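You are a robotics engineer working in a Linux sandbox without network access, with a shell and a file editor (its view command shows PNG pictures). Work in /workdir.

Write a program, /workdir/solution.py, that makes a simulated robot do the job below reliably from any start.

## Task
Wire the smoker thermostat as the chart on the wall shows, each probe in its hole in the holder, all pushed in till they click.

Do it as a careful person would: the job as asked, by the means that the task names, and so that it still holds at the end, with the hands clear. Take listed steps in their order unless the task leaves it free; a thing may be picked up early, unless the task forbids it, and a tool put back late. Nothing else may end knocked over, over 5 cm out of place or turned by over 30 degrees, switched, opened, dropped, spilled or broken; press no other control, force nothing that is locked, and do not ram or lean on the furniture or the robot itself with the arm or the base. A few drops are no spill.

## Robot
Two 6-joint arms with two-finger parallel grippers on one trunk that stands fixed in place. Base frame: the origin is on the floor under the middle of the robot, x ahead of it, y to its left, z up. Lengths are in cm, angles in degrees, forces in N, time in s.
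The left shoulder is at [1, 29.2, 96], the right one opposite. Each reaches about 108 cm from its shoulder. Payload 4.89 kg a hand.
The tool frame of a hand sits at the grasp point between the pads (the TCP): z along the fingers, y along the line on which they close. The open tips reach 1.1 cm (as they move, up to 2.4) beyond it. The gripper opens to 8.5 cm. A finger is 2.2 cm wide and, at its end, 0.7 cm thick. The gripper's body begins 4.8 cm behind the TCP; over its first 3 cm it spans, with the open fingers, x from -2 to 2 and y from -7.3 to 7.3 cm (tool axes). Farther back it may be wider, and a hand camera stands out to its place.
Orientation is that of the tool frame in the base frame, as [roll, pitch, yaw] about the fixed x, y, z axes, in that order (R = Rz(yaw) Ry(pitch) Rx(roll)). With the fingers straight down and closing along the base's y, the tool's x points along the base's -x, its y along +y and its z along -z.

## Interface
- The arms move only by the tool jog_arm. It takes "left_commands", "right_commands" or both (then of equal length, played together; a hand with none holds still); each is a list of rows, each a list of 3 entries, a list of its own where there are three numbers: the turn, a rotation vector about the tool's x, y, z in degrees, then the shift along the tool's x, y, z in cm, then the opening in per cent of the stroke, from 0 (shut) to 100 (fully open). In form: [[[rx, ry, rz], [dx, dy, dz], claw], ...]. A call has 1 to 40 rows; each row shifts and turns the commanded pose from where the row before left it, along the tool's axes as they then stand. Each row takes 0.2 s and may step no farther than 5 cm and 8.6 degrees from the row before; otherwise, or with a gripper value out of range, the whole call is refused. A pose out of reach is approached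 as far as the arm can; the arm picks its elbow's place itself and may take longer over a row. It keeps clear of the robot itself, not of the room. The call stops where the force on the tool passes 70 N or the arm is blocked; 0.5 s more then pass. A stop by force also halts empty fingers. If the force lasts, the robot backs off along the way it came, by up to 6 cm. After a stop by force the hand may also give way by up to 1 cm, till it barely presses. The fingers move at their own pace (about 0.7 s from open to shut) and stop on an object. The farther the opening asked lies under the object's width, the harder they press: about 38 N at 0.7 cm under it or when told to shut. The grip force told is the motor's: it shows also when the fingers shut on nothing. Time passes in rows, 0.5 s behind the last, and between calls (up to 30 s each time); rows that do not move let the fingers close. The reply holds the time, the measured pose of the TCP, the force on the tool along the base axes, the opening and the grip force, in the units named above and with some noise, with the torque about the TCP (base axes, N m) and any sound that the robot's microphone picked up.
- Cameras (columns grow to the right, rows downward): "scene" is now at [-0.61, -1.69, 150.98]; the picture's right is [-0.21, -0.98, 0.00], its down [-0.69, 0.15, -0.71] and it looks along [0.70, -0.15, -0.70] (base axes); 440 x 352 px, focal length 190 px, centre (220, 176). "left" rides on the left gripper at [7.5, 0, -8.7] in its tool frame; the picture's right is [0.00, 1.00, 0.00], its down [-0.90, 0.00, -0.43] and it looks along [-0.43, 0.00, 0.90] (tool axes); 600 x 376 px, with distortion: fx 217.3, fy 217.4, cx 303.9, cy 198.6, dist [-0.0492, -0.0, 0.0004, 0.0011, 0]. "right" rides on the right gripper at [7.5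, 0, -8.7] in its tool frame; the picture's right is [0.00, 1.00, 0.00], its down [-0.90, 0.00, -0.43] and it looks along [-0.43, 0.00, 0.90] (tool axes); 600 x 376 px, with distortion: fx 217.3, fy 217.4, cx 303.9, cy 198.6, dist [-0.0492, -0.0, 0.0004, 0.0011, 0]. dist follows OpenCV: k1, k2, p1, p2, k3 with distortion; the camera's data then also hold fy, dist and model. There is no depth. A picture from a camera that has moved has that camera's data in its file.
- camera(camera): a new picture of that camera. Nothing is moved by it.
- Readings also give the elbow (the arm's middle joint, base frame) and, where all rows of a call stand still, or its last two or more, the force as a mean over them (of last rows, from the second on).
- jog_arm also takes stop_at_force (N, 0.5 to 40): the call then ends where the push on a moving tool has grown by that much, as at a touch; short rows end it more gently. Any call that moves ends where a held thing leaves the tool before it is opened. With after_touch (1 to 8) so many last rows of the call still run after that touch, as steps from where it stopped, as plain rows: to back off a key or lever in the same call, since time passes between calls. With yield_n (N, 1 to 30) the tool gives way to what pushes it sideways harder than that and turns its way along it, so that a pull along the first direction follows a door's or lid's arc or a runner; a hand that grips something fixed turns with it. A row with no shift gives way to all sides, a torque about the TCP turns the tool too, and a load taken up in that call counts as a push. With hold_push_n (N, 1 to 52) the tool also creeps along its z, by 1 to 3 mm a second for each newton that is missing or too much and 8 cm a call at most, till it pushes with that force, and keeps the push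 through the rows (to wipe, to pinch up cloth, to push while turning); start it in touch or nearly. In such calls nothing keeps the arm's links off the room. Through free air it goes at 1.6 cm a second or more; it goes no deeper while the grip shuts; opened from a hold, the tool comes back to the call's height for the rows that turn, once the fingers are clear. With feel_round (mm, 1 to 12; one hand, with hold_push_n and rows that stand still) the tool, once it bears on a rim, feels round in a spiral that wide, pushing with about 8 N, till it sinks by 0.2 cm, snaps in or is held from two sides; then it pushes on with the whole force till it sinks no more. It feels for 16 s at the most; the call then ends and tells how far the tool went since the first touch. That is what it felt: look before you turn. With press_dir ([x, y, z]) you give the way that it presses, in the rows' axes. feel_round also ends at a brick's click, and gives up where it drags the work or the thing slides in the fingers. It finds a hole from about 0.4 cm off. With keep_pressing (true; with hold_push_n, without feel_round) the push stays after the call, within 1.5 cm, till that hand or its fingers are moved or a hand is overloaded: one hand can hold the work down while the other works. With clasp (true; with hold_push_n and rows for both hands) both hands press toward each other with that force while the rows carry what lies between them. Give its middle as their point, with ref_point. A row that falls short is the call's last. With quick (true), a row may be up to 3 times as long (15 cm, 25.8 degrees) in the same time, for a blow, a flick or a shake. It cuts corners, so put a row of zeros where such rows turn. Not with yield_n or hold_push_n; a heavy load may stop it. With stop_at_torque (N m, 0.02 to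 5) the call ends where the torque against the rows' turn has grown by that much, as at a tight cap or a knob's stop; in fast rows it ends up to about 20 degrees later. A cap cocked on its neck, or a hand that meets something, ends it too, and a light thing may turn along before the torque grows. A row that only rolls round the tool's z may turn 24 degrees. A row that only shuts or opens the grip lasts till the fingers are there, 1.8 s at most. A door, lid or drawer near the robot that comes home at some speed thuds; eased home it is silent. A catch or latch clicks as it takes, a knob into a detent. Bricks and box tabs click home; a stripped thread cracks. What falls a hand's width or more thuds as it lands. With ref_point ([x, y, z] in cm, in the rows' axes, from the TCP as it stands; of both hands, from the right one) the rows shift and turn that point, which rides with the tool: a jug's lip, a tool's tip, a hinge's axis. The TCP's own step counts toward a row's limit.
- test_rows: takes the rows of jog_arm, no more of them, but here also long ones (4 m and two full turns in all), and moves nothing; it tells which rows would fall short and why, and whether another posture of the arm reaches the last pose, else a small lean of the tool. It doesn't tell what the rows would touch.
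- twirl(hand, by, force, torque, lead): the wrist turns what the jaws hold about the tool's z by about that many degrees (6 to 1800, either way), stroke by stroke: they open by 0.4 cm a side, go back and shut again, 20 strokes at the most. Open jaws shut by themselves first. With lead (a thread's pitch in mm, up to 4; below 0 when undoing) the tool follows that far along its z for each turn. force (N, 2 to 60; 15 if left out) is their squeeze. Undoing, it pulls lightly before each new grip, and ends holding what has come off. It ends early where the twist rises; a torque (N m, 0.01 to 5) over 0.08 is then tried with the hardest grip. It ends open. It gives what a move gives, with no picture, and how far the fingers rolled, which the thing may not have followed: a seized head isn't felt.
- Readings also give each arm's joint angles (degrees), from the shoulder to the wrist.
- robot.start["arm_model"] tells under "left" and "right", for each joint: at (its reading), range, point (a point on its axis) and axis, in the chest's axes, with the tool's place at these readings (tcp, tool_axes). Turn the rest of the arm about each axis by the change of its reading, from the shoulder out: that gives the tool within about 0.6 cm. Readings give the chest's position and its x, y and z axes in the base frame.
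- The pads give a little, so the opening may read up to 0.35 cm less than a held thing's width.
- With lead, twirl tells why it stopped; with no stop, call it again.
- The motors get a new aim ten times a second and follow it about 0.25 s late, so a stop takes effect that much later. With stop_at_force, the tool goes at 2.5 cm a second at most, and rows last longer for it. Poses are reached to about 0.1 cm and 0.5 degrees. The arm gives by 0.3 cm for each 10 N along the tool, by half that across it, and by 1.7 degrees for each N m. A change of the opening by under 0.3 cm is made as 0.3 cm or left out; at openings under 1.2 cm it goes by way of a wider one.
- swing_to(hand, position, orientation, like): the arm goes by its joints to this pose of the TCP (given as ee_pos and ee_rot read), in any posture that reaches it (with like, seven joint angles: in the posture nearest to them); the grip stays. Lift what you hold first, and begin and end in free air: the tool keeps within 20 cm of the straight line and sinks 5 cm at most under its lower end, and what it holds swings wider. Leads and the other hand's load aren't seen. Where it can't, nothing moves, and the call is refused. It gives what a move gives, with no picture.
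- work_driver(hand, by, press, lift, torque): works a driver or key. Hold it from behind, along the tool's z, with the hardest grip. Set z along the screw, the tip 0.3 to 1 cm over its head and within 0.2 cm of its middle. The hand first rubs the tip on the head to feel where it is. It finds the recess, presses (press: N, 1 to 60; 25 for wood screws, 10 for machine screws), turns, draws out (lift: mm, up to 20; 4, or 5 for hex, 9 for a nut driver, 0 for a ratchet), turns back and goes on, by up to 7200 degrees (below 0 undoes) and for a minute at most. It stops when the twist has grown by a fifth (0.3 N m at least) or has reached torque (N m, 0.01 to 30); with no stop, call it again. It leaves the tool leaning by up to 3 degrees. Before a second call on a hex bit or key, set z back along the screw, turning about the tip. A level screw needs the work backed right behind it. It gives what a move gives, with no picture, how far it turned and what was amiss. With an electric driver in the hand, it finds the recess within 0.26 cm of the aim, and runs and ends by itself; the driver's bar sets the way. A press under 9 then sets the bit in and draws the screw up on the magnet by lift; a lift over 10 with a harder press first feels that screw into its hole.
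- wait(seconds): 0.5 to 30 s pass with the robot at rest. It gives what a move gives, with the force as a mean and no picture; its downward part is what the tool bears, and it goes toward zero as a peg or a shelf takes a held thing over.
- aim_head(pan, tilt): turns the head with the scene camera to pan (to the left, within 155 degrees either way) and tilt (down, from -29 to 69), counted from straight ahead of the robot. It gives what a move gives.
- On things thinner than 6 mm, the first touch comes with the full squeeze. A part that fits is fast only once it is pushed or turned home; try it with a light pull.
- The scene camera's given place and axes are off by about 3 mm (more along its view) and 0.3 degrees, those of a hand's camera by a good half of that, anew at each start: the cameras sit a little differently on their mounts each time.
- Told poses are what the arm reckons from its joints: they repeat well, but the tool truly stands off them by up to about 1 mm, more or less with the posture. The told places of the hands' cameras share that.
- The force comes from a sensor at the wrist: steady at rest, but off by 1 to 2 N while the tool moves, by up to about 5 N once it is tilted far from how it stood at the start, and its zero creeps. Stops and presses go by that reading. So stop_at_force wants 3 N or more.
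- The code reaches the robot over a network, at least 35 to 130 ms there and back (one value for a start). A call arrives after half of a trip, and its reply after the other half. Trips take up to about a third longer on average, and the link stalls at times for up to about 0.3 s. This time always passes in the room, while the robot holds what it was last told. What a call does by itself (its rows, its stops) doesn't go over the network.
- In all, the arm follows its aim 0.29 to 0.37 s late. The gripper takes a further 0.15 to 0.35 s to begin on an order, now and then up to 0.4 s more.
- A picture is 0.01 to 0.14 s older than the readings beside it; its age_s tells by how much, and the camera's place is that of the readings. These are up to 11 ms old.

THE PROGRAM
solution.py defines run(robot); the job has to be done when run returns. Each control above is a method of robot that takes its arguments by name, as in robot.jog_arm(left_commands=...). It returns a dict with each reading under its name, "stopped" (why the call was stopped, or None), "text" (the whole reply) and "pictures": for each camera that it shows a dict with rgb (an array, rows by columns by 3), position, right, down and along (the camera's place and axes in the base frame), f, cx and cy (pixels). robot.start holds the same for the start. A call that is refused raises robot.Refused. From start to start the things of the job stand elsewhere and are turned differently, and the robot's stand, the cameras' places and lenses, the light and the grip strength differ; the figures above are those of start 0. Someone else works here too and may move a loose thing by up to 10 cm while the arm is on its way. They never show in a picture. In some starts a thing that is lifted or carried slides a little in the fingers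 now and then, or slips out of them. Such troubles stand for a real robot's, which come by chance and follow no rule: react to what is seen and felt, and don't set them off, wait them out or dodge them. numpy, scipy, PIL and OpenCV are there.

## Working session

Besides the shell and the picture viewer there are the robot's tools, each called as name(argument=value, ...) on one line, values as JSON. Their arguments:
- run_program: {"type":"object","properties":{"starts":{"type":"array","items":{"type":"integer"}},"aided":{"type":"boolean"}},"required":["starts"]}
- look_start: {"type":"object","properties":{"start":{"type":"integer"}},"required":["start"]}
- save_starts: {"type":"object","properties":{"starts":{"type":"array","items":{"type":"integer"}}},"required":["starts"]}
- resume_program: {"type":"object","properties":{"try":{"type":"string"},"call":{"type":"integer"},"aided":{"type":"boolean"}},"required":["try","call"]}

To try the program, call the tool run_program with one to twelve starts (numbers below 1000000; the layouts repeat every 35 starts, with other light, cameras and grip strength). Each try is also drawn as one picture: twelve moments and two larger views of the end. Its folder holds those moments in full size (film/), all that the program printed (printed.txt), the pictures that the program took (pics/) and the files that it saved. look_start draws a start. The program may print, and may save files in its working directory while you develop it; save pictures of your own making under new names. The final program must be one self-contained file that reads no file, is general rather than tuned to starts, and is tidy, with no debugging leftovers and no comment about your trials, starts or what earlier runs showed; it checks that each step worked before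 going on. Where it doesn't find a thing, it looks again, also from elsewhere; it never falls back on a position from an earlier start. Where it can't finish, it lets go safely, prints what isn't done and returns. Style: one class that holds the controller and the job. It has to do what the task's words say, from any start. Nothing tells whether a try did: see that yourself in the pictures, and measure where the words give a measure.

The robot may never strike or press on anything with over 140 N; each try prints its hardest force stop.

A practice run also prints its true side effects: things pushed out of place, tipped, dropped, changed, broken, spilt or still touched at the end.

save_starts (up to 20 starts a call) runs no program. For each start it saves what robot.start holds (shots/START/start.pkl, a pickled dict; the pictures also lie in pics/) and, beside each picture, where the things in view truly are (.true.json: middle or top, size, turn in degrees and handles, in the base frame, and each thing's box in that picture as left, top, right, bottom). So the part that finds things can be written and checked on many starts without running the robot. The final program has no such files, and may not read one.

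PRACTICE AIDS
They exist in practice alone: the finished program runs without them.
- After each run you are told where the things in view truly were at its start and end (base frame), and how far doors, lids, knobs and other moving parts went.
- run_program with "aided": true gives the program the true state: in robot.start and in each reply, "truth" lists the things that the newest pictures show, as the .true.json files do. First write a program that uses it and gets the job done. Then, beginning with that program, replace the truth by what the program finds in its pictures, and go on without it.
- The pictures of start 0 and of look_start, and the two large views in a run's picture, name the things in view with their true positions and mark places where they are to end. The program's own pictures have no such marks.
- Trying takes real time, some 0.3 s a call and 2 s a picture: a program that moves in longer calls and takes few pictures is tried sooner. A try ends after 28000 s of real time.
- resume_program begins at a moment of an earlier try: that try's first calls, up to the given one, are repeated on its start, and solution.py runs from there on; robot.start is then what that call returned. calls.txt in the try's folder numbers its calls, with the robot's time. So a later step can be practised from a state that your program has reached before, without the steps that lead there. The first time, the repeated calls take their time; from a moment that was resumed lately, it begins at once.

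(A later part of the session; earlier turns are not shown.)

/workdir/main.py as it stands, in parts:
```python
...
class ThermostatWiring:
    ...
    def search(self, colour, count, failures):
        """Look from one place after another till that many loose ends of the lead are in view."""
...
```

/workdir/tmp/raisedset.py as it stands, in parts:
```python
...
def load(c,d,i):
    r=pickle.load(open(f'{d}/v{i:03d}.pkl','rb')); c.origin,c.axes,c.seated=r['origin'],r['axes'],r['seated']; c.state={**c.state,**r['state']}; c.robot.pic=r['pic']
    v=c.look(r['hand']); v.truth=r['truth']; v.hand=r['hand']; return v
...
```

View /workdir/tmp/rows_040.png

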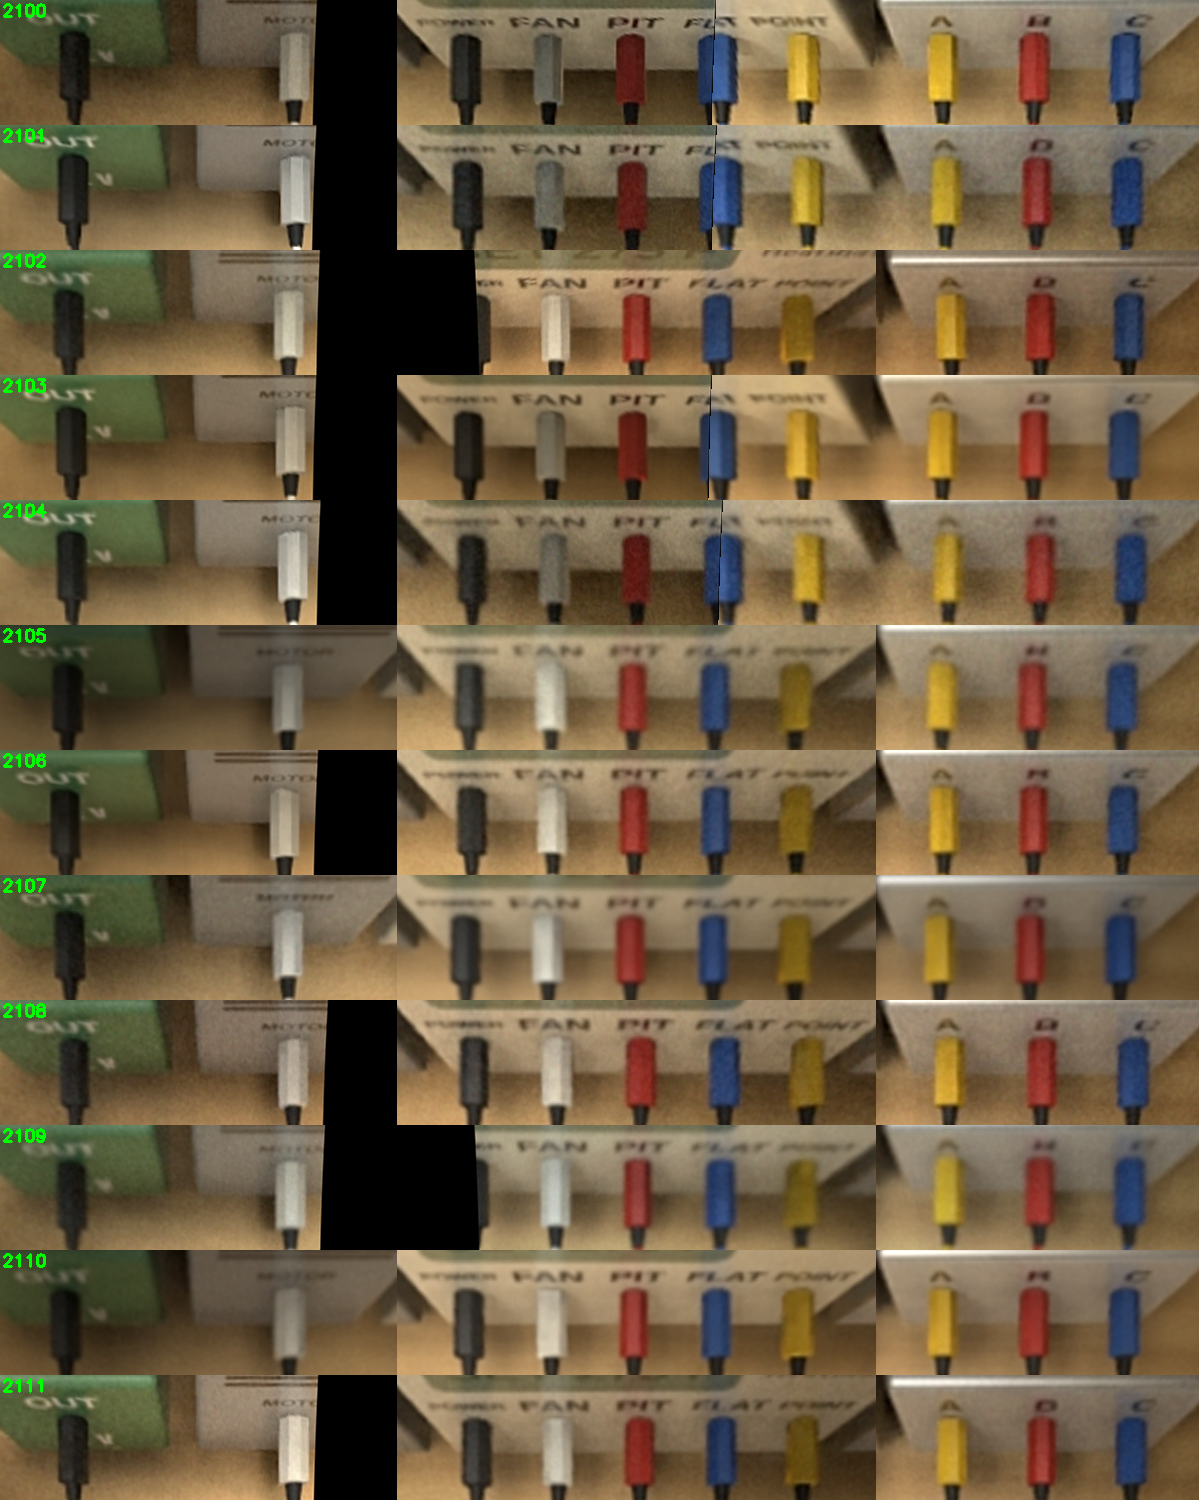

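```bash
cd /workdir; cat > tmp/picks.py <<'EOF'
import sys, glob, json, re, cv2, numpy as np
run = sys.argv[1]
def key(p): return int(re.search(r'(\d+)_\w+\.png', p).group(1))
rows = []
for d in sorted(glob.glob(f'runs/{run}_start*')):
    pics = sorted(glob.glob(d + '/pics/*.png'), key=key)
    J = [json.load(open(p[:-4] + '.json')) for p in pics]
    low = [(p, j) for p, j in zip(pics, J) if j['position'][2] < 87.5]
    ncalls = len(open(d + '/calls.txt').read().splitlines())
    print(d[-4:], 'picks', len(low), 'hovers', sum(88.9 < j['position'][2] < 96 for j in J), 'calls after last picture', ncalls - key(pics[-1]))
    print('    ', ' '.join(f"{key(p)}{p.split('_')[-1][0]}({j['position'][0]:.0f},{j['position'][1]:.0f})" for p, j in low))
    t = []
    for p, j in low:
        im = cv2.resize(cv2.imread(p)[150:376, 214:394], (100, 126), interpolation=cv2.INTER_AREA)
        cv2.putText(im, str(key(p)), (2, 122), cv2.FONT_HERSHEY_SIMPLEX, 0.4, (0, 255, 0), 1); t.append(im)
    cv2.putText(t[0], d[-4:], (2, 14), cv2.FONT_HERSHEY_SIMPLEX, 0.5, (0, 255, 0), 2)
    rows.append(t)
n = max(map(len, rows))
cv2.imwrite(f'tmp/picks_{run}.png', np.vstack([np.hstack(t + [np.zeros_like(t[0])] * (n - len(t))) for t in rows]))
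EOF
python3 tmp/picks.py 040
```

```text
2100 picks 11 hovers 11 calls after last picture -46
     45r(68,-21) 82r(73,-24) 113r(76,-22) 150r(76,-20) 179r(73,-43) 199r(70,-40) 226r(78,-35) 254r(73,-4) 280r(73,-2) 307r(61,10) 334l(71,1)
2101 picks 10 hovers 10 calls after last picture -47
     43r(67,-22) 73r(69,-20) 104r(64,-7) 137r(75,-17) 167r(71,-39) 193r(78,-32) 222r(78,-15) 255r(74,-9) 287r(65,17) 312l(73,4)
2102 picks 12 hovers 12 calls after last picture -33
     40r(70,-26) 65r(74,-35) 88r(60,-20) 118r(72,-27) 148r(76,-23) 181r(75,-22) 207r(72,-39) 232r(78,-34) 261r(67,-4) 286r(70,-6) 314r(64,10) 339l(72,3)
2103 picks 12 hovers 12 calls after last picture -48
     40r(64,-36) 65r(70,-40) 88r(69,-26) 117r(70,-22) 147r(69,-10) 178r(76,-22) 205r(72,-39) 232r(78,-34) 260r(69,-5) 285r(71,-5) 312r(60,11) 337l(71,2)
2104 picks 12 hovers 12 calls after last picture -47
     40r(71,-34) 64r(74,-37) 87r(66,-28) 116r(69,-21) 146r(67,-12) 175r(75,-22) 201r(72,-39) 228r(77,-34) 260r(59,-2) 286r(70,-7) 314r(71,3) 341l(74,3)
2105 picks 12 hovers 12 calls after last picture -47
     40r(54,-35) 65r(59,-40) 88r(54,-21) 116r(58,-17) 146r(58,-17) 174r(65,-22) 200r(62,-39) 226r(68,-34) 253r(60,-4) 278r(62,-4) 304l(60,11) 328l(65,4)
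2106 picks 12 hovers 12 calls after last picture -47
     40r(67,-42) 64r(71,-43) 91r(72,-34) 147r(74,-33) 179r(67,-22) 206r(74,-27) 232r(72,-43) 257r(78,-39) 285r(72,2) 310r(74,-0) 336l(68,7) 362r(69,2)
2107 picks 12 hovers 12 calls after last picture -45
     40r(62,-34) 64r(66,-38) 87r(62,-26) 117r(68,-31) 145r(63,-17) 174r(69,-24) 200r(67,-38) 226r(73,-33) 253r(58,2) 278r(65,-5) 304l(62,12) 328l(70,4)
2108 picks 14 hovers 12 calls after last picture -47
     40r(54,-42) 64r(63,-46) 88r(61,-24) 116r(63,-23) 146r(65,-16) 170r(67,-29) 178r(66,-28) 200r(65,-24) 226r(67,-44) 252r(73,-39) 281r(67,0) 306r(69,-0) 333l(63,8) 359r(64,1)
2109 picks 11 hovers 11 calls after last picture -46
     43r(69,-21) 73r(68,-22) 107r(74,-28) 138r(76,-23) 165r(76,-45) 192r(87,-51) 213r(74,-31) 241r(69,4) 266r(73,-4) 292l(72,14) 316l(75,6)
2110 picks 10 hovers 10 calls after last picture -44
     43r(59,-24) 76r(63,-26) 107r(65,-23) 139r(65,-23) 166r(61,-36) 193r(64,-32) 222r(55,-3) 247r(59,0) 273l(61,6) 298l(65,4)
2111 picks 14 hovers 12 calls after last picture -50
     40r(63,-41) 65r(69,-45) 88r(69,-24) 116r(68,-25) 150r(70,-10) 177r(71,-29) 185r(71,-29) 207r(70,-24) 232r(71,-44) 257r(78,-39) 286r(69,-9) 310r(71,-10) 337r(70,8) 363l(77,1)
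```

View /workdir/tmp/picks_040.png

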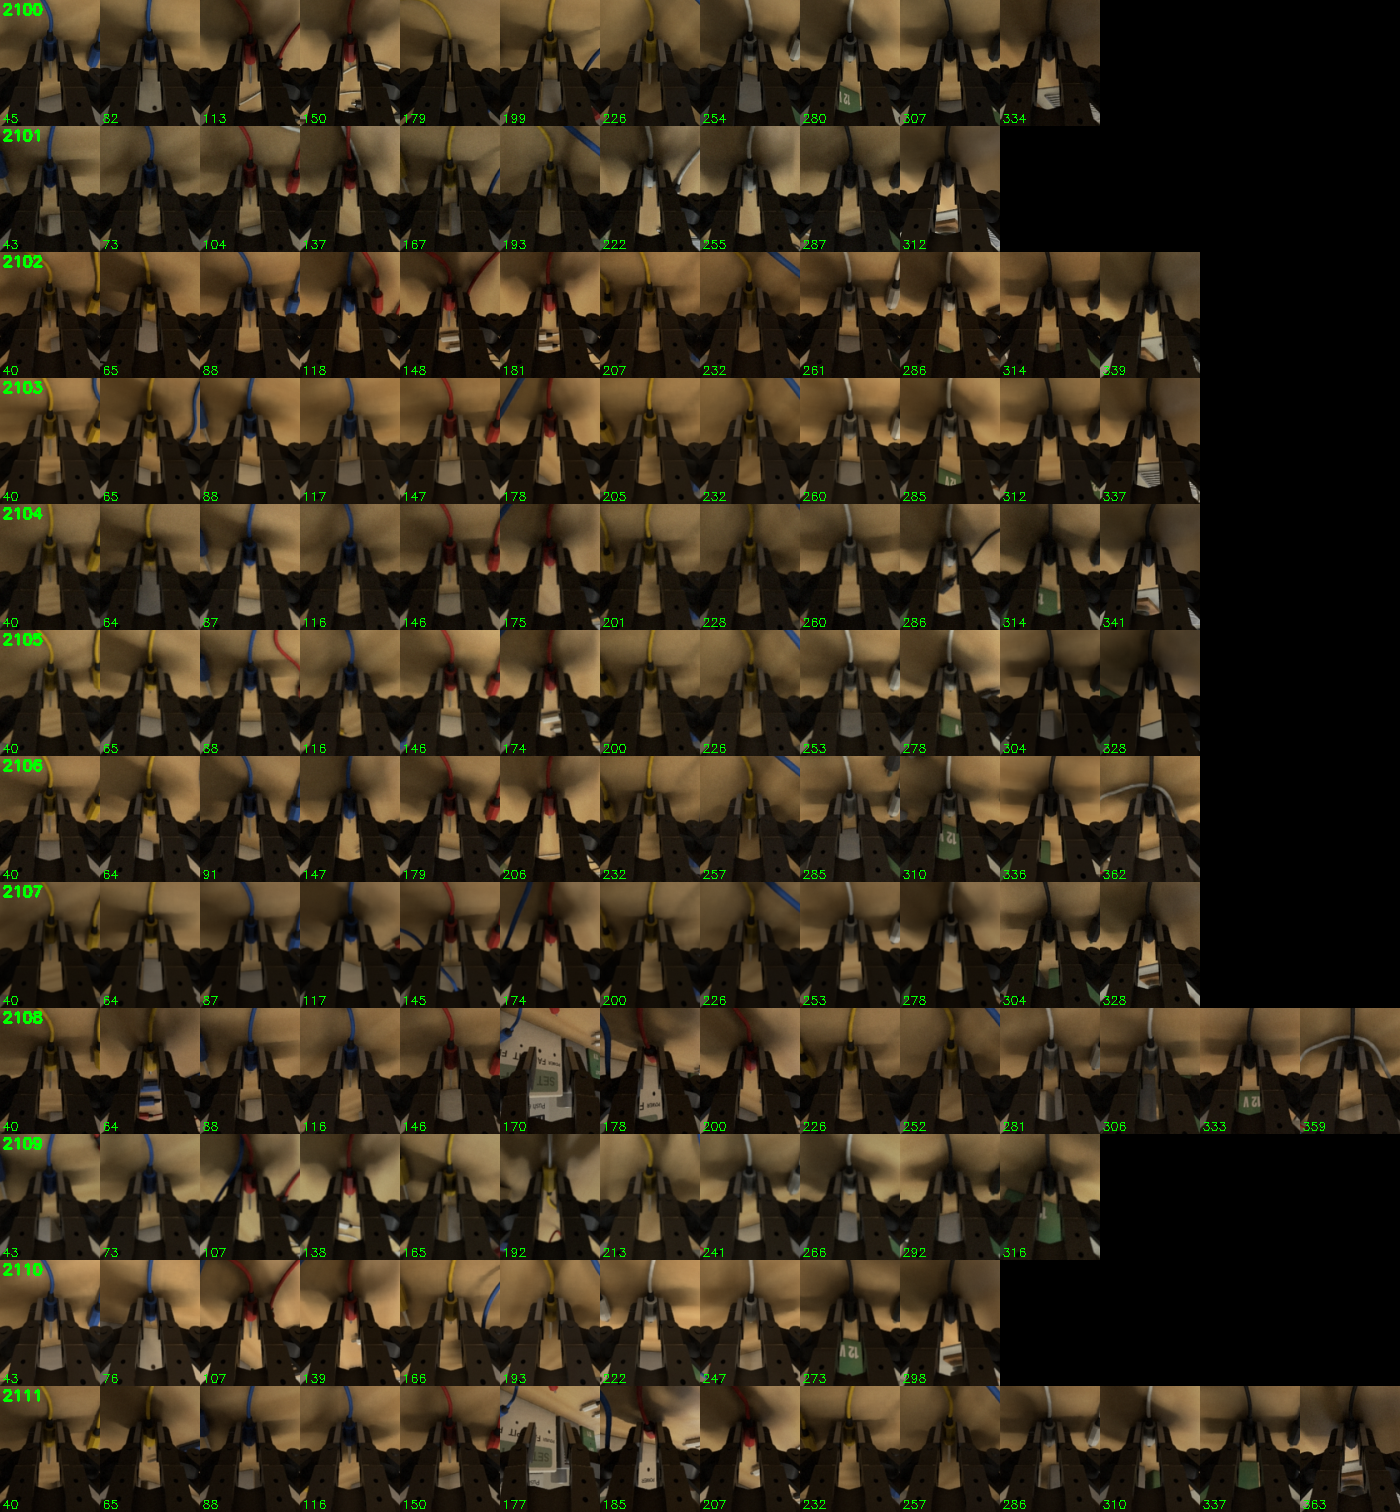

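run_program(starts=[2112,2113,2114,2115,2116,2117,2118,2119,2120,2121,2122], aided=false)

```text
start 2112: the program ran to its end; ended at 663 s after 288 calls; force stops 0; side effects: none; picture: runs/041_start2112/film.png
truly, at the start (base frame, cm): black lead middle [55.9, 13.9, 74.1]; black plug middle [65.8, 14.3, 74.7], turned -103.0 degrees; black plug middle [64.6, 9.3, 74.7], turned -103.0 degrees; white lead middle [67.2, 8.4, 74.3]; white plug middle [77.0, 9.7, 74.7], turned -98.0 degrees; white plug middle [76.2, 4.5, 74.7], turned -98.0 degrees; red lead middle [63.9, -10.0, 74.3]; red plug middle [74.1, -11.5, 74.7], turned -112.0 degrees; red probe middle [72.5, -16.4, 74.7], turned -112.0 degrees; blue lead middle [63.0, -25.8, 74.3]; blue plug middle [73.0, -23.4, 74.7], turned -90.0 degrees; blue probe middle [73.3, -28.6, 74.7], turned -90.0 degrees; yellow lead middle [64.5, -45.5, 74.3]; yellow plug middle [71.7, -38.0, 74.7], turned -57.0 degrees; yellow probe middle [74.7, -42.2, 74.7], turned -57.0 degrees; drip pan middle [48.2, 35.2, 76.1], turned 0.0 degrees
truly, at the end (base frame, cm): black lead middle [73.0, 3.0, 76.8]; black plug middle [81.5, 12.0, 79.0], turned -90.0 degrees; black plug middle [81.5, -6.4, 79.0], turned -89.0 degrees; white lead middle [72.5, -4.0, 76.3]; white plug middle [81.5, 1.8, 79.0], turned -90.0 degrees; white plug middle [81.5, -10.2, 79.0], turned -90.0 degrees; red lead middle [73.6, -23.5, 76.9]; red plug middle [81.7, -14.0, 79.0], turned -90.0 degrees; red probe middle [83.5, -32.2, 79.0], turned -90.0 degrees; blue lead middle [73.6, -27.2, 76.7]; blue plug middle [81.7, -17.8, 79.0], turned -90.0 degrees; blue probe middle [83.5, -36.4, 79.0], turned -90.0 degrees; yellow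 lead middle [72.6, -25.1, 77.0]; yellow plug middle [81.7, -21.6, 79.0], turned -90.0 degrees; yellow probe middle [83.5, -28.0, 79.0], turned -90.0 degrees; drip pan middle [48.2, 35.2, 76.1], turned 0.0 degrees
blue lead: pushed into FLAT
blue lead: pushed into HOLDER C
red lead: pushed into HOLDER B
red lead: pushed into PIT
yellow lead: pushed into POINT
yellow lead: pushed into HOLDER A
white lead: pushed into FAN
white lead: pushed into BLOWER
black lead: pushed into BATTERY
black lead: pushed into POWER
all five leads are wired

start 2113: the program ran to its end; ended at 735 s after 321 calls; force stops 0; side effects: none; picture: runs/041_start2113/film.png
truly, at the start (base frame, cm): black lead middle [70.7, 14.6, 74.3]; black plug middle [79.7, 18.5, 74.7], turned -82.0 degrees; black plug middle [80.4, 13.4, 74.7], turned -82.0 degrees; white lead middle [68.6, -0.7, 74.4]; white plug middle [78.3, 0.8, 74.7], turned -96.0 degrees; white plug middle [77.7, -4.4, 74.7], turned -98.0 degrees; red lead middle [70.3, -7.7, 74.3]; red probe middle [78.5, -14.6, 74.7], turned -115.0 degrees; blue lead middle [64.5, -22.8, 74.3]; blue plug middle [74.6, -20.9, 74.7], turned -93.0 degrees; blue probe middle [74.7, -26.1, 74.7], turned -93.0 degrees; yellow lead middle [68.0, -37.7, 74.3]; yellow plug middle [77.0, -32.6, 74.7], turned -74.0 degrees; yellow probe middle [78.7, -37.4, 74.7], turned -74.0 degrees; drip pan middle [53.2, 35.2, 76.1], turned 0.0 degrees
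truly, at the end (base frame, cm): black lead middle [77.9, 2.7, 76.9]; black plug middle [86.5, 12.0, 79.0], turned -90.0 degrees; white lead middle [77.5, -4.1, 76.5]; white plug middle [86.5, 1.8, 79.0], turned -90.0 degrees; red lead middle [78.5, -23.5, 76.8]; red probe middle [88.5, -32.2, 79.0], turned -90.0 degrees; blue lead middle [78.6, -27.2, 76.7]; blue probe middle [88.5, -36.4, 79.0], turned -90.0 degrees; yellow lead middle [77.6, -25.1, 77.0]; yellow probe middle [88.5, -28.0, 79.0], turned -90.0 degrees; drip pan middle [53.2, 35.2, 76.1], turned 0.0 degrees; cooking grate middle [70.3, 38.2, 75.9], turned -90.0 degrees; heat baffle middle [57.3, 55.2, 77.2], turned 0.0 degrees; peppered brisket piece middle [50.1, 55.5, 76.0], turned 0.0 degrees
blue lead: pushed into FLAT
blue lead: pushed into HOLDER C
red lead: pushed into HOLDER B
red lead: pushed into PIT
yellow lead: pushed into POINT
yellow lead: pushed into HOLDER A
white lead: pushed into BLOWER
white lead: pushed into FAN
black lead: pushed into POWER
black lead: pushed into BATTERY
all five leads are wired

start 2114: the program ran to its end; ended at 700 s after 309 calls; force stops 0; side effects: none; picture: runs/041_start2114/film.png
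truly, at the start (base frame, cm): black lead middle [68.4, 9.9, 74.3]; black plug middle [75.5, 16.8, 74.7], turned -61.0 degrees; black plug middle [78.0, 12.3, 74.7], turned -61.0 degrees; white lead middle [69.7, -3.0, 74.3]; white plug middle [77.0, 3.6, 74.7], turned -63.0 degrees; white plug middle [79.3, -1.0, 74.7], turned -63.0 degrees; red lead middle [68.2, -18.5, 74.3]; red plug middle [75.5, -11.1, 74.7], turned -58.0 degrees; red probe middle [78.5, -15.3, 74.7], turned -58.0 degrees; blue lead middle [65.1, -24.8, 74.4]; blue plug middle [75.1, -22.4, 74.7], turned -91.0 degrees; blue probe middle [75.5, -27.6, 74.7], turned -88.0 degrees; yellow lead middle [68.4, -35.4, 74.3]; yellow plug middle [78.6, -37.3, 74.7], turned -115.0 degrees; yellow probe middle [76.7, -42.1, 74.7], turned -114.0 degrees; drip pan middle [53.2, 35.2, 76.1], turned 0.0 degrees
truly, at the end (base frame, cm): black lead middle [78.0, 2.7, 76.7]; black plug middle [86.5, 12.0, 79.0], turned -90.0 degrees; white lead middle [77.4, -4.2, 76.4]; white plug middle [86.5, 1.8, 79.0], turned -90.0 degrees; red lead middle [78.6, -23.6, 76.8]; red probe middle [88.5, -32.2, 79.0], turned -90.0 degrees; blue lead middle [78.6, -27.2, 76.6]; blue probe middle [88.5, -36.4, 79.0], turned -90.0 degrees; yellow lead middle [77.6, -25.2, 76.9]; yellow probe middle [88.5, -28.0, 79.0], turned -90.0 degrees; drip pan middle [53.2, 35.2, 76.1], turned 0.0 degrees; cooking grate middle [70.3, 38.2, 75.9], turned -90.0 degrees; heat baffle middle [57.3, 55.2, 77.2], turned 0.0 degrees; peppered brisket piece middle [50.1, 55.5, 76.0], turned 0.0 degrees
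blue lead: pushed into FLAT
blue lead: pushed into HOLDER C
red lead: pushed into HOLDER B
red lead: pushed into PIT
yellow lead: pushed into POINT
yellow lead: pushed into HOLDER A
white lead: pushed into FAN
white lead: pushed into BLOWER
black lead: pushed into POWER
black lead: pushed into BATTERY
all five leads are wired

start 2115: the program ran to its end; ended at 732 s after 320 calls; force stops 0; side effects: none; picture: runs/041_start2115/film.png
truly, at the start (base frame, cm): black lead middle [73.5, 4.9, 74.3]; black plug middle [80.1, 12.2, 74.7], turned -58.0 degrees; black plug middle [82.9, 7.8, 74.7], turned -58.0 degrees; white lead middle [65.9, -3.1, 74.3]; white plug middle [75.6, -1.0, 74.7], turned -93.0 degrees; white plug middle [75.3, -6.2, 74.7], turned -93.0 degrees; red lead middle [70.0, -11.4, 74.3]; red plug middle [80.3, -11.9, 74.7], turned -106.0 degrees; red probe middle [79.2, -17.0, 74.7], turned -106.0 degrees; blue lead middle [72.6, -21.0, 74.3]; blue plug middle [82.8, -22.7, 74.7], turned -113.0 degrees; blue probe middle [81.0, -27.5, 74.7], turned -113.0 degrees; yellow lead middle [77.7, -48.7, 74.3]; yellow plug middle [85.0, -41.3, 74.7], turned -58.0 degrees; yellow probe middle [88.0, -45.6, 74.7], turned -58.0 degrees; drip pan middle [53.2, 35.2, 76.1], turned 0.0 degrees
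truly, at the end (base frame, cm): black lead middle [78.0, 2.9, 76.7]; black plug middle [86.5, 12.0, 79.0], turned -90.0 degrees; white lead middle [77.5, -4.5, 76.3]; white plug middle [86.5, 1.8, 78.9], turned -91.0 degrees; red lead middle [78.7, -23.9, 76.8]; red probe middle [88.5, -32.2, 79.0], turned -90.0 degrees; blue lead middle [78.7, -27.3, 76.5]; blue probe middle [88.5, -36.4, 79.0], turned -90.0 degrees; yellow lead middle [77.7, -25.3, 76.9]; yellow probe middle [88.5, -28.0, 79.0], turned -90.0 degrees; drip pan middle [53.2, 35.2, 76.1], turned 0.0 degrees; cooking grate middle [70.3, 38.2, 75.9], turned -90.0 degrees; heat baffle middle [57.3, 55.2, 77.2], turned 0.0 degrees; peppered brisket piece middle [50.1, 55.5, 76.0], turned 0.0 degrees
blue lead: pushed into FLAT
blue lead: pushed into HOLDER C
red lead: pushed into HOLDER B
red lead: pushed into PIT
yellow lead: pushed into POINT
yellow lead: pushed into HOLDER A
white lead: pushed into FAN
white lead: pushed into BLOWER
black lead: pushed into BATTERY
black lead: pushed into POWER
all five leads are wired

start 2116: the program ran to its end; ended at 670 s after 294 calls; force stops 0; side effects: none; picture: runs/041_start2116/film.png
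truly, at the start (base frame, cm): black lead middle [67.4, 13.8, 74.3]; black plug middle [77.2, 12.9, 74.7], turned -110.0 degrees; black plug middle [75.4, 8.1, 74.7], turned -110.0 degrees; white lead middle [73.7, -4.1, 74.3]; white plug middle [81.4, 2.1, 74.7], turned -67.0 degrees; white plug middle [83.4, -2.7, 74.7], turned -66.0 degrees; red lead middle [67.9, -11.0, 74.4]; red plug middle [78.2, -11.5, 74.7], turned -104.0 degrees; red probe middle [77.1, -16.4, 74.7], turned -106.0 degrees; blue lead middle [67.2, -24.6, 74.3]; blue plug middle [77.0, -21.4, 74.7], turned -86.0 degrees; blue probe middle [77.7, -26.5, 74.7], turned -86.0 degrees; yellow lead middle [69.5, -43.1, 74.3]; yellow plug middle [78.6, -38.2, 74.7], turned -75.0 degrees; yellow probe middle [80.2, -43.1, 74.7], turned -75.0 degrees; drip pan middle [53.2, 35.2, 76.1], turned 0.0 degrees
truly, at the end (base frame, cm): black lead middle [78.0, 2.7, 76.8]; black plug middle [86.5, 12.0, 79.0], turned -90.0 degrees; white lead middle [77.4, -4.2, 76.5]; white plug middle [86.5, 1.8, 79.0], turned -90.0 degrees; red lead middle [78.5, -23.6, 77.0]; red probe middle [88.5, -32.2, 79.0], turned -90.0 degrees; blue lead middle [78.6, -27.2, 76.7]; blue probe middle [88.5, -36.4, 79.0], turned -90.0 degrees; yellow lead middle [77.6, -25.0, 77.2]; yellow probe middle [88.5, -28.0, 79.0], turned -90.0 degrees; drip pan middle [53.2, 35.2, 76.1], turned 0.0 degrees; cooking grate middle [70.3, 38.2, 75.9], turned -90.0 degrees; heat baffle middle [57.3, 55.2, 77.2], turned 0.0 degrees; peppered brisket piece middle [50.1, 55.5, 76.0], turned 0.0 degrees
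blue lead: pushed into FLAT
blue lead: pushed into HOLDER C
red lead: pushed into HOLDER B
red lead: pushed into PIT
yellow lead: pushed into POINT
yellow lead: pushed into HOLDER A
white lead: pushed into FAN
white lead: pushed into BLOWER
black lead: pushed into POWER
black lead: pushed into BATTERY
all five leads are wired

start 2117: the program ran to its end; ended at 719 s after 305 calls; force stops 0; side effects: none; picture: runs/041_start2117/film.png
truly, at the start (base frame, cm): black lead middle [61.9, 8.1, 74.3]; black plug middle [71.2, 11.4, 74.7], turned -86.0 degrees; black plug middle [71.6, 6.2, 74.7], turned -86.0 degrees; white lead middle [66.1, -4.1, 74.3]; white plug middle [75.8, -2.6, 74.7], turned -97.0 degrees; white plug middle [75.2, -7.7, 74.7], turned -97.0 degrees; red lead middle [65.6, -15.3, 74.3]; red plug middle [75.8, -13.4, 74.7], turned -94.0 degrees; red probe middle [75.8, -18.6, 74.7], turned -93.0 degrees; blue lead middle [62.3, -23.8, 74.5]; blue plug middle [72.1, -26.1, 74.7], turned -118.0 degrees; blue probe middle [70.3, -31.1, 74.7], turned -117.0 degrees; yellow lead middle [65.0, -48.0, 74.3]; yellow plug middle [73.7, -42.4, 74.7], turned -71.0 degrees; yellow probe middle [75.7, -47.2, 74.7], turned -71.0 degrees; drip pan middle [48.2, 30.2, 76.1], turned 0.0 degrees
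truly, at the end (base frame, cm): black lead middle [72.9, -2.3, 76.8]; black plug middle [81.5, 7.0, 79.0], turned -90.0 degrees; white lead middle [72.4, -9.2, 76.5]; white plug middle [81.5, -3.2, 79.0], turned -90.0 degrees; red lead middle [74.1, -28.5, 76.1]; red probe middle [83.5, -37.2, 79.0], turned -90.0 degrees; blue lead middle [73.8, -32.2, 76.3]; yellow lead middle [72.7, -30.2, 76.7]; yellow plug middle [81.7, -26.6, 79.0], turned -90.0 degrees; yellow probe middle [83.5, -33.0, 79.0], turned -90.0 degrees; drip pan middle [48.2, 30.2, 76.1], turned 0.0 degrees; heat baffle middle [52.3, 50.2, 77.2], turned 0.0 degrees; cooking grate middle [65.3, 33.2, 75.9], turned -90.0 degrees; peppered brisket piece middle [45.1, 50.5, 76.0], turned 0.0 degrees; lid thermometer middle [79.7, 30.2, 76.7], turned -90.0 degrees; chimney cap middle [79.7, 23.5, 76.6], turned -90.0 degrees
blue lead: pushed into FLAT
blue lead: pushed into HOLDER C
red lead: pushed into HOLDER B
red lead: pushed into PIT
yellow lead: pushed into POINT
yellow lead: pushed into HOLDER A
white lead: pushed into FAN
white lead: pushed into BLOWER
black lead: pushed into POWER
black lead: pushed into BATTERY
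all five leads are wired

start 2118: the program ran to its end; ended at 837 s after 351 calls; force stops 0; side effects: none; picture: runs/041_start2118/film.png
truly, at the start (base frame, cm): black lead middle [67.2, 11.1, 74.3]; black plug middle [77.0, 11.9, 74.7], turned -101.0 degrees; black plug middle [76.1, 6.8, 74.7], turned -101.0 degrees; white lead middle [65.8, -3.6, 74.3]; white plug middle [74.9, -0.4, 74.7], turned -85.0 degrees; white plug middle [75.6, -5.4, 74.7], turned -88.0 degrees; red lead middle [60.6, -9.6, 74.4]; red plug middle [70.9, -10.2, 74.7], turned -107.0 degrees; red probe middle [69.8, -15.5, 74.7], turned -108.0 degrees; blue lead middle [61.4, -24.9, 74.4]; blue plug middle [70.7, -20.5, 74.7], turned -78.0 degrees; blue probe middle [72.1, -25.6, 74.7], turned -80.0 degrees; yellow lead middle [57.3, -33.2, 74.3]; yellow plug middle [67.2, -31.3, 74.8], turned -98.0 degrees; yellow probe middle [67.7, -36.8, 74.7], turned -92.0 degrees; drip pan middle [48.2, 35.2, 76.1], turned 0.0 degrees
truly, at the end (base frame, cm): black lead middle [72.9, 2.7, 76.9]; black plug middle [81.5, 12.0, 79.0], turned -90.0 degrees; black plug middle [81.5, -6.4, 79.0], turned -90.0 degrees; white lead middle [72.5, -4.1, 76.4]; white plug middle [81.5, 1.8, 79.0], turned -90.0 degrees; white plug middle [81.5, -10.2, 79.0], turned -90.0 degrees; red lead middle [74.1, -23.5, 77.5]; red plug middle [81.7, -14.0, 79.0], turned -90.0 degrees; red probe middle [83.5, -32.2, 79.0], turned -90.0 degrees; blue lead middle [75.6, -26.5, 78.4]; blue plug middle [81.7, -17.8, 79.0], turned -90.0 degrees; blue probe middle [83.5, -36.4, 79.0], turned -90.0 degrees; yellow lead middle [80.7, -24.1, 79.6]; yellow plug middle [81.7, -21.6, 79.0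], turned -90.0 degrees; yellow probe middle [83.5, -28.0, 79.0], turned 90.0 degrees; drip pan middle [48.2, 35.2, 76.1], turned 0.0 degrees
blue lead: pushed into HOLDER C
blue lead: pushed into FLAT
red lead: pushed into HOLDER B
red lead: pushed into PIT
yellow lead: pushed into POINT
yellow lead: pushed into HOLDER A
white lead: pushed into BLOWER
white lead: pushed into FAN
black lead: pushed into POWER
black lead: pushed into BATTERY
all five leads are wired

start 2119: the program ran to its end; ended at 633 s after 267 calls; force stops 0; side effects: none; picture: runs/041_start2119/film.png
truly, at the start (base frame, cm): black lead middle [67.2, 9.2, 74.3]; black plug middle [76.9, 10.6, 74.7], turned -97.0 degrees; black plug middle [76.3, 5.4, 74.7], turned -97.0 degrees; white lead middle [61.3, -10.4, 74.3]; white plug middle [68.7, -3.9, 74.7], turned -64.0 degrees; white plug middle [71.0, -8.5, 74.7], turned -64.0 degrees; red lead middle [62.5, -20.7, 74.4]; red plug middle [71.4, -15.4, 74.7], turned -73.0 degrees; red probe middle [73.2, -20.2, 74.7], turned -73.0 degrees; blue lead middle [66.5, -25.5, 74.3]; blue plug middle [76.6, -27.7, 74.7], turned -116.0 degrees; blue probe middle [74.6, -32.5, 74.7], turned -116.0 degrees; yellow lead middle [65.4, -48.5, 74.3]; yellow plug middle [74.5, -43.7, 74.7], turned -76.0 degrees; yellow probe middle [76.0, -48.6, 74.7], turned -76.0 degrees; chimney cap middle [79.7, 23.5, 76.6], turned -90.0 degrees
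truly, at the end (base frame, cm): black lead middle [72.9, -2.3, 76.9]; black plug middle [81.5, 7.0, 79.0], turned -90.0 degrees; white lead middle [72.4, -9.2, 76.5]; white plug middle [81.5, -3.2, 79.0], turned -90.0 degrees; red lead middle [73.5, -28.5, 76.9]; red probe middle [83.5, -37.2, 79.0], turned -90.0 degrees; blue lead middle [73.6, -32.2, 76.7]; yellow lead middle [72.6, -30.1, 77.1]; yellow plug middle [81.7, -26.6, 79.0], turned -90.0 degrees; yellow probe middle [83.5, -33.0, 79.0], turned -90.0 degrees; drip pan middle [48.2, 30.2, 76.1], turned 0.0 degrees; heat baffle middle [52.3, 50.2, 77.2], turned 0.0 degrees; cooking grate middle [65.3, 33.2, 75.9], turned -90.0 degrees; peppered brisket piece middle [45.1, 50.5, 76.0], turned 0.0 degrees; lid thermometer middle [79.7, 30.2, 76.7], turned -90.0 degrees; chimney cap middle [79.7, 23.5, 76.6], turned -90.0 degrees
blue lead: pushed into FLAT
blue lead: pushed into HOLDER C
red lead: pushed into HOLDER B
red lead: pushed into PIT
yellow lead: pushed into POINT
yellow lead: pushed into HOLDER A
white lead: pushed into FAN
white lead: pushed into BLOWER
black lead: pushed into POWER
black lead: pushed into BATTERY
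all five leads are wired

start 2120: the program ran to its end; ended at 707 s after 308 calls; force stops 0; side effects: none; picture: runs/041_start2120/film.png
truly, at the start (base frame, cm): black lead middle [66.8, 13.7, 74.3]; black plug middle [76.3, 16.2, 74.7], turned -91.0 degrees; black plug middle [76.3, 11.1, 74.7], turned -91.0 degrees; white lead middle [59.2, 3.1, 74.2]; white plug middle [68.9, 1.7, 74.7], turned -113.0 degrees; white plug middle [66.9, -3.0, 74.7], turned -113.0 degrees; red lead middle [63.4, -14.6, 74.5]; red plug middle [71.6, -8.2, 74.7], turned -65.0 degrees; red probe middle [74.0, -12.8, 74.7], turned -66.0 degrees; blue lead middle [64.0, -19.6, 74.3]; blue plug middle [74.3, -19.5, 74.7], turned -103.0 degrees; blue probe middle [73.4, -24.6, 74.7], turned -103.0 degrees; yellow lead middle [64.1, -34.8, 74.3]; yellow plug middle [74.1, -37.4, 74.7], turned -118.0 degrees; yellow probe middle [71.9, -42.1, 74.7], turned -118.0 degrees; drip pan middle [48.2, 35.2, 76.1], turned 0.0 degrees
truly, at the end (base frame, cm): black lead middle [73.0, 2.7, 76.7]; black plug middle [81.5, 12.0, 79.0], turned -90.0 degrees; black plug middle [81.5, -6.4, 79.0], turned -90.0 degrees; white lead middle [72.4, -4.2, 76.5]; white plug middle [81.5, 1.8, 79.0], turned -90.0 degrees; white plug middle [81.5, -10.2, 79.0], turned -90.0 degrees; red lead middle [73.6, -23.5, 76.8]; red plug middle [81.7, -14.0, 79.0], turned -90.0 degrees; red probe middle [83.5, -32.2, 79.0], turned -90.0 degrees; blue lead middle [73.7, -27.1, 76.6]; blue plug middle [81.7, -17.8, 79.0], turned -90.0 degrees; blue probe middle [83.5, -36.4, 79.0], turned -90.0 degrees; yellow lead middle [72.6, -25.1, 76.9]; yellow plug middle [81.7, -21.6,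 79.0], turned -90.0 degrees; yellow probe middle [83.5, -28.0, 79.0], turned -90.0 degrees; drip pan middle [48.2, 35.2, 76.1], turned 0.0 degrees
blue lead: pushed into FLAT
blue lead: pushed into HOLDER C
red lead: pushed into HOLDER B
red lead: pushed into PIT
yellow lead: pushed into POINT
yellow lead: pushed into HOLDER A
white lead: pushed into FAN
white lead: pushed into BLOWER
black lead: pushed into POWER
black lead: pushed into BATTERY
all five leads are wired

start 2121: the program ran to its end; ended at 681 s after 294 calls; force stops 0; side effects: none; picture: runs/041_start2121/film.png
truly, at the start (base frame, cm): black lead middle [68.2, 12.7, 74.4]; black plug middle [76.8, 17.5, 74.7], turned -75.0 degrees; black plug middle [77.9, 12.5, 74.7], turned -78.0 degrees; white lead middle [67.0, 3.4, 74.3]; white plug middle [76.6, 1.2, 74.7], turned -119.0 degrees; white plug middle [74.2, -3.4, 74.7], turned -118.0 degrees; red lead middle [71.1, -8.7, 74.3]; red plug middle [81.4, -8.7, 74.7], turned -104.0 degrees; red probe middle [80.5, -13.8, 74.7], turned -104.0 degrees; blue lead middle [66.3, -20.2, 74.3]; blue plug middle [76.2, -23.0, 74.7], turned -120.0 degrees; blue probe middle [73.9, -27.7, 74.7], turned -120.0 degrees; yellow lead middle [80.5, -40.4, 74.3]; yellow plug middle [90.8, -40.5, 74.7], turned -104.0 degrees; yellow probe middle [89.9, -45.6, 74.7], turned -104.0 degrees
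truly, at the end (base frame, cm): black lead middle [77.9, 2.7, 76.9]; black plug middle [86.5, 12.0, 79.0], turned -90.0 degrees; white lead middle [77.4, -4.2, 76.6]; white plug middle [86.5, 1.8, 79.0], turned -90.0 degrees; red lead middle [78.5, -23.6, 76.9]; red probe middle [88.5, -32.2, 79.0], turned -90.0 degrees; blue lead middle [78.6, -27.2, 76.7]; blue probe middle [88.5, -36.4, 79.0], turned -90.0 degrees; yellow lead middle [77.6, -25.0, 77.2]; yellow probe middle [88.5, -28.0, 79.0], turned -90.0 degrees; drip pan middle [53.2, 35.2, 76.1], turned 0.0 degrees; cooking grate middle [70.3, 38.2, 75.9], turned -90.0 degrees; heat baffle middle [57.3, 55.2, 77.2], turned 0.0 degrees; peppered brisket piece middle [50.1, 55.5, 76.0], turned 0.0 degrees
blue lead: pushed into FLAT
blue lead: pushed into HOLDER C
red lead: pushed into HOLDER B
red lead: pushed into PIT
yellow lead: pushed into POINT
yellow lead: pushed into HOLDER A
white lead: pushed into FAN
white lead: pushed into BLOWER
black lead: pushed into POWER
black lead: pushed into BATTERY
all five leads are wired

start 2122: the program ran to its end; ended at 713 s after 309 calls; force stops 0; side effects: none; picture: runs/041_start2122/film.png
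truly, at the start (base frame, cm): black lead middle [63.2, 8.2, 74.2]; black plug middle [71.0, 14.2, 74.7], turned -68.0 degrees; black plug middle [72.9, 9.4, 74.7], turned -68.0 degrees; white lead middle [72.4, -6.5, 74.3]; white plug middle [80.8, -1.4, 74.7], turned -74.0 degrees; white plug middle [82.2, -6.4, 74.7], turned -74.0 degrees; red lead middle [67.8, -13.3, 74.4]; red probe middle [78.2, -15.4, 74.7], turned -86.0 degrees; blue lead middle [71.4, -29.7, 74.3]; blue plug middle [79.5, -23.3, 74.7], turned -65.0 degrees; blue probe middle [81.9, -27.8, 74.7], turned -65.0 degrees; yellow lead middle [71.7, -41.1, 74.3]; yellow plug middle [81.4, -37.6, 74.7], turned -84.0 degrees; yellow probe middle [82.3, -42.7, 74.7], turned -84.0 degrees; drip pan middle [53.2, 35.2, 76.1], turned 0.0 degrees; cooking grate middle [70.3, 38.2, 75.9], turned -90.0 degrees
truly, at the end (base frame, cm): black lead middle [77.9, 2.7, 76.8]; black plug middle [86.5, 12.0, 79.0], turned -90.0 degrees; white lead middle [77.4, -4.3, 76.5]; white plug middle [86.5, 1.8, 79.0], turned -90.0 degrees; red lead middle [78.5, -23.6, 76.8]; red probe middle [88.5, -32.2, 79.0], turned -90.0 degrees; blue lead middle [78.6, -27.2, 76.6]; blue probe middle [88.5, -36.4, 79.0], turned -90.0 degrees; yellow lead middle [77.6, -25.2, 76.9]; yellow probe middle [88.5, -28.0, 79.0], turned -90.0 degrees; drip pan middle [53.2, 35.2, 76.1], turned 0.0 degrees; cooking grate middle [70.3, 38.2, 75.9], turned -90.0 degrees; heat baffle middle [57.3, 55.2, 77.2], turned 0.0 degrees; peppered brisket piece middle [50.1, 55.5, 76.0], turned 0.0 degrees
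blue lead: pushed into FLAT
blue lead: pushed into HOLDER C
red lead: pushed into HOLDER B
red lead: pushed into PIT
yellow lead: pushed into POINT
yellow lead: pushed into HOLDER A
white lead: pushed into FAN
white lead: pushed into BLOWER
black lead: pushed into POWER
black lead: pushed into BATTERY
all five leads are wired
```

```bash
cd /workdir; python3 tmp/fin2.py 041; python3 tmp/picks.py 041; python3 - <<'EOF'
import glob, re, cv2, numpy as np
pics = sorted(glob.glob('/workdir/runs/041_start2118/pics/*.png'), key=lambda p: int(re.search(r'(\d+)_\w+\.png', p).group(1)))
a, b = (cv2.resize(cv2.imread(p)[0:300, 60:540], None, fx=1.5, fy=1.5, interpolation=cv2.INTER_CUBIC) for p in pics[-3:-1])
cv2.imwrite('/workdir/tmp/e2118.png', np.hstack([a, b]))
EOF
```

```text
runs/041_start2112 X0 83.2 Y0 -14 pictures 56 at grip height 15
runs/041_start2113 X0 88.2 Y0 -14 pictures 59 at grip height 16
runs/041_start2114 X0 88.2 Y0 -14 pictures 59 at grip height 16
runs/041_start2115 X0 88.2 Y0 -14 pictures 60 at grip height 17
runs/041_start2116 X0 88.2 Y0 -14 pictures 56 at grip height 15
runs/041_start2117 X0 83.2 Y0 -19 pictures 59 at grip height 16
runs/041_start2118 X0 83.2 Y0 -14 pictures 69 at grip height 18
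runs/041_start2119 X0 83.2 Y0 -19 pictures 52 at grip height 14
runs/041_start2120 X0 83.2 Y0 -14 pictures 59 at grip height 16
runs/041_start2121 X0 88.2 Y0 -14 pictures 58 at grip height 15
runs/041_start2122 X0 88.2 Y0 -14 pictures 59 at grip height 16
2112 picks 11 hovers 11 calls after last picture -45
     41r(81,-38) 68r(62,-23) 97r(64,-21) 126r(61,-12) 157r(69,-23) 184r(67,-46) 210r(72,-34) 239r(66,6) 264r(70,2) 289l(57,9) 314l(64,7)
2113 picks 12 hovers 12 calls after last picture -47
     40r(67,-40) 64r(69,-40) 87r(64,-21) 115r(68,-17) 145r(67,-9) 172r(73,-22) 198r(71,-39) 224r(78,-34) 274r(68,2) 299r(69,0) 324l(70,12) 349l(76,6)
2114 picks 12 hovers 12 calls after last picture -48
     41r(67,-34) 65r(70,-39) 88r(65,-22) 117r(68,-19) 147r(68,-22) 176r(74,-23) 203r(72,-39) 229r(78,-34) 258r(70,-6) 283r(71,-5) 311r(69,7) 337l(74,5)
2115 picks 13 hovers 11 calls after last picture -47
     44r(73,-19) 75r(70,-23) 106r(67,-14) 137r(74,-26) 145r(74,-26) 168r(73,-17) 194r(77,-47) 222r(88,-51) 243r(78,-33) 270r(65,-6) 296r(65,-1) 322l(71,6) 348r(73,6)
2116 picks 11 hovers 11 calls after last picture -46
     43r(70,-41) 67r(67,-22) 97r(69,-20) 127r(66,-13) 157r(75,-23) 184r(72,-39) 211r(75,-33) 238r(74,-7) 267r(73,-4) 294r(66,12) 320l(73,3)
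2117 picks 12 hovers 12 calls after last picture -48
     41r(65,-51) 65r(63,-46) 88r(62,-21) 116r(62,-23) 146r(68,-30) 176r(72,-25) 202r(66,-44) 227r(72,-39) 256r(65,-7) 281r(67,-9) 308r(61,6) 334l(69,-0)
2118 picks 14 hovers 12 calls after last picture -48
     40r(56,-36) 66r(62,-36) 89r(67,-36) 122r(67,-31) 152r(59,-11) 181r(70,-23) 203r(66,-38) 213r(79,-33) 232r(58,-29) 275r(75,-27) 304r(65,-2) 328r(66,-3) 355l(66,9) 379l(71,3)
2119 picks 10 hovers 10 calls after last picture -45
     44r(67,-23) 74r(64,-26) 105r(61,-21) 134r(70,-28) 162r(65,-46) 188r(70,-38) 215r(62,-13) 240r(64,-13) 267r(66,7) 293l(72,-0)
2120 picks 12 hovers 12 calls after last picture -48
     41r(62,-36) 65r(65,-39) 88r(64,-17) 117r(63,-19) 147r(63,-17) 176r(70,-22) 203r(67,-39) 229r(73,-34) 258r(58,1) 284r(65,-7) 310l(66,11) 335l(71,5)
2121 picks 11 hovers 11 calls after last picture -47
     45r(67,-18) 76r(68,-18) 109r(68,-11) 137r(73,-21) 167r(70,-41) 188r(70,-38) 213r(74,-32) 240r(65,1) 265r(70,-7) 292r(68,10) 321l(74,6)
2122 picks 12 hovers 12 calls after last picture -47
     41r(71,-44) 65r(71,-39) 88r(70,-28) 116r(71,-24) 147r(66,-16) 175r(75,-23) 202r(72,-39) 229r(78,-34) 257r(73,-9) 282r(72,-5) 310r(64,6) 336l(71,3)
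```

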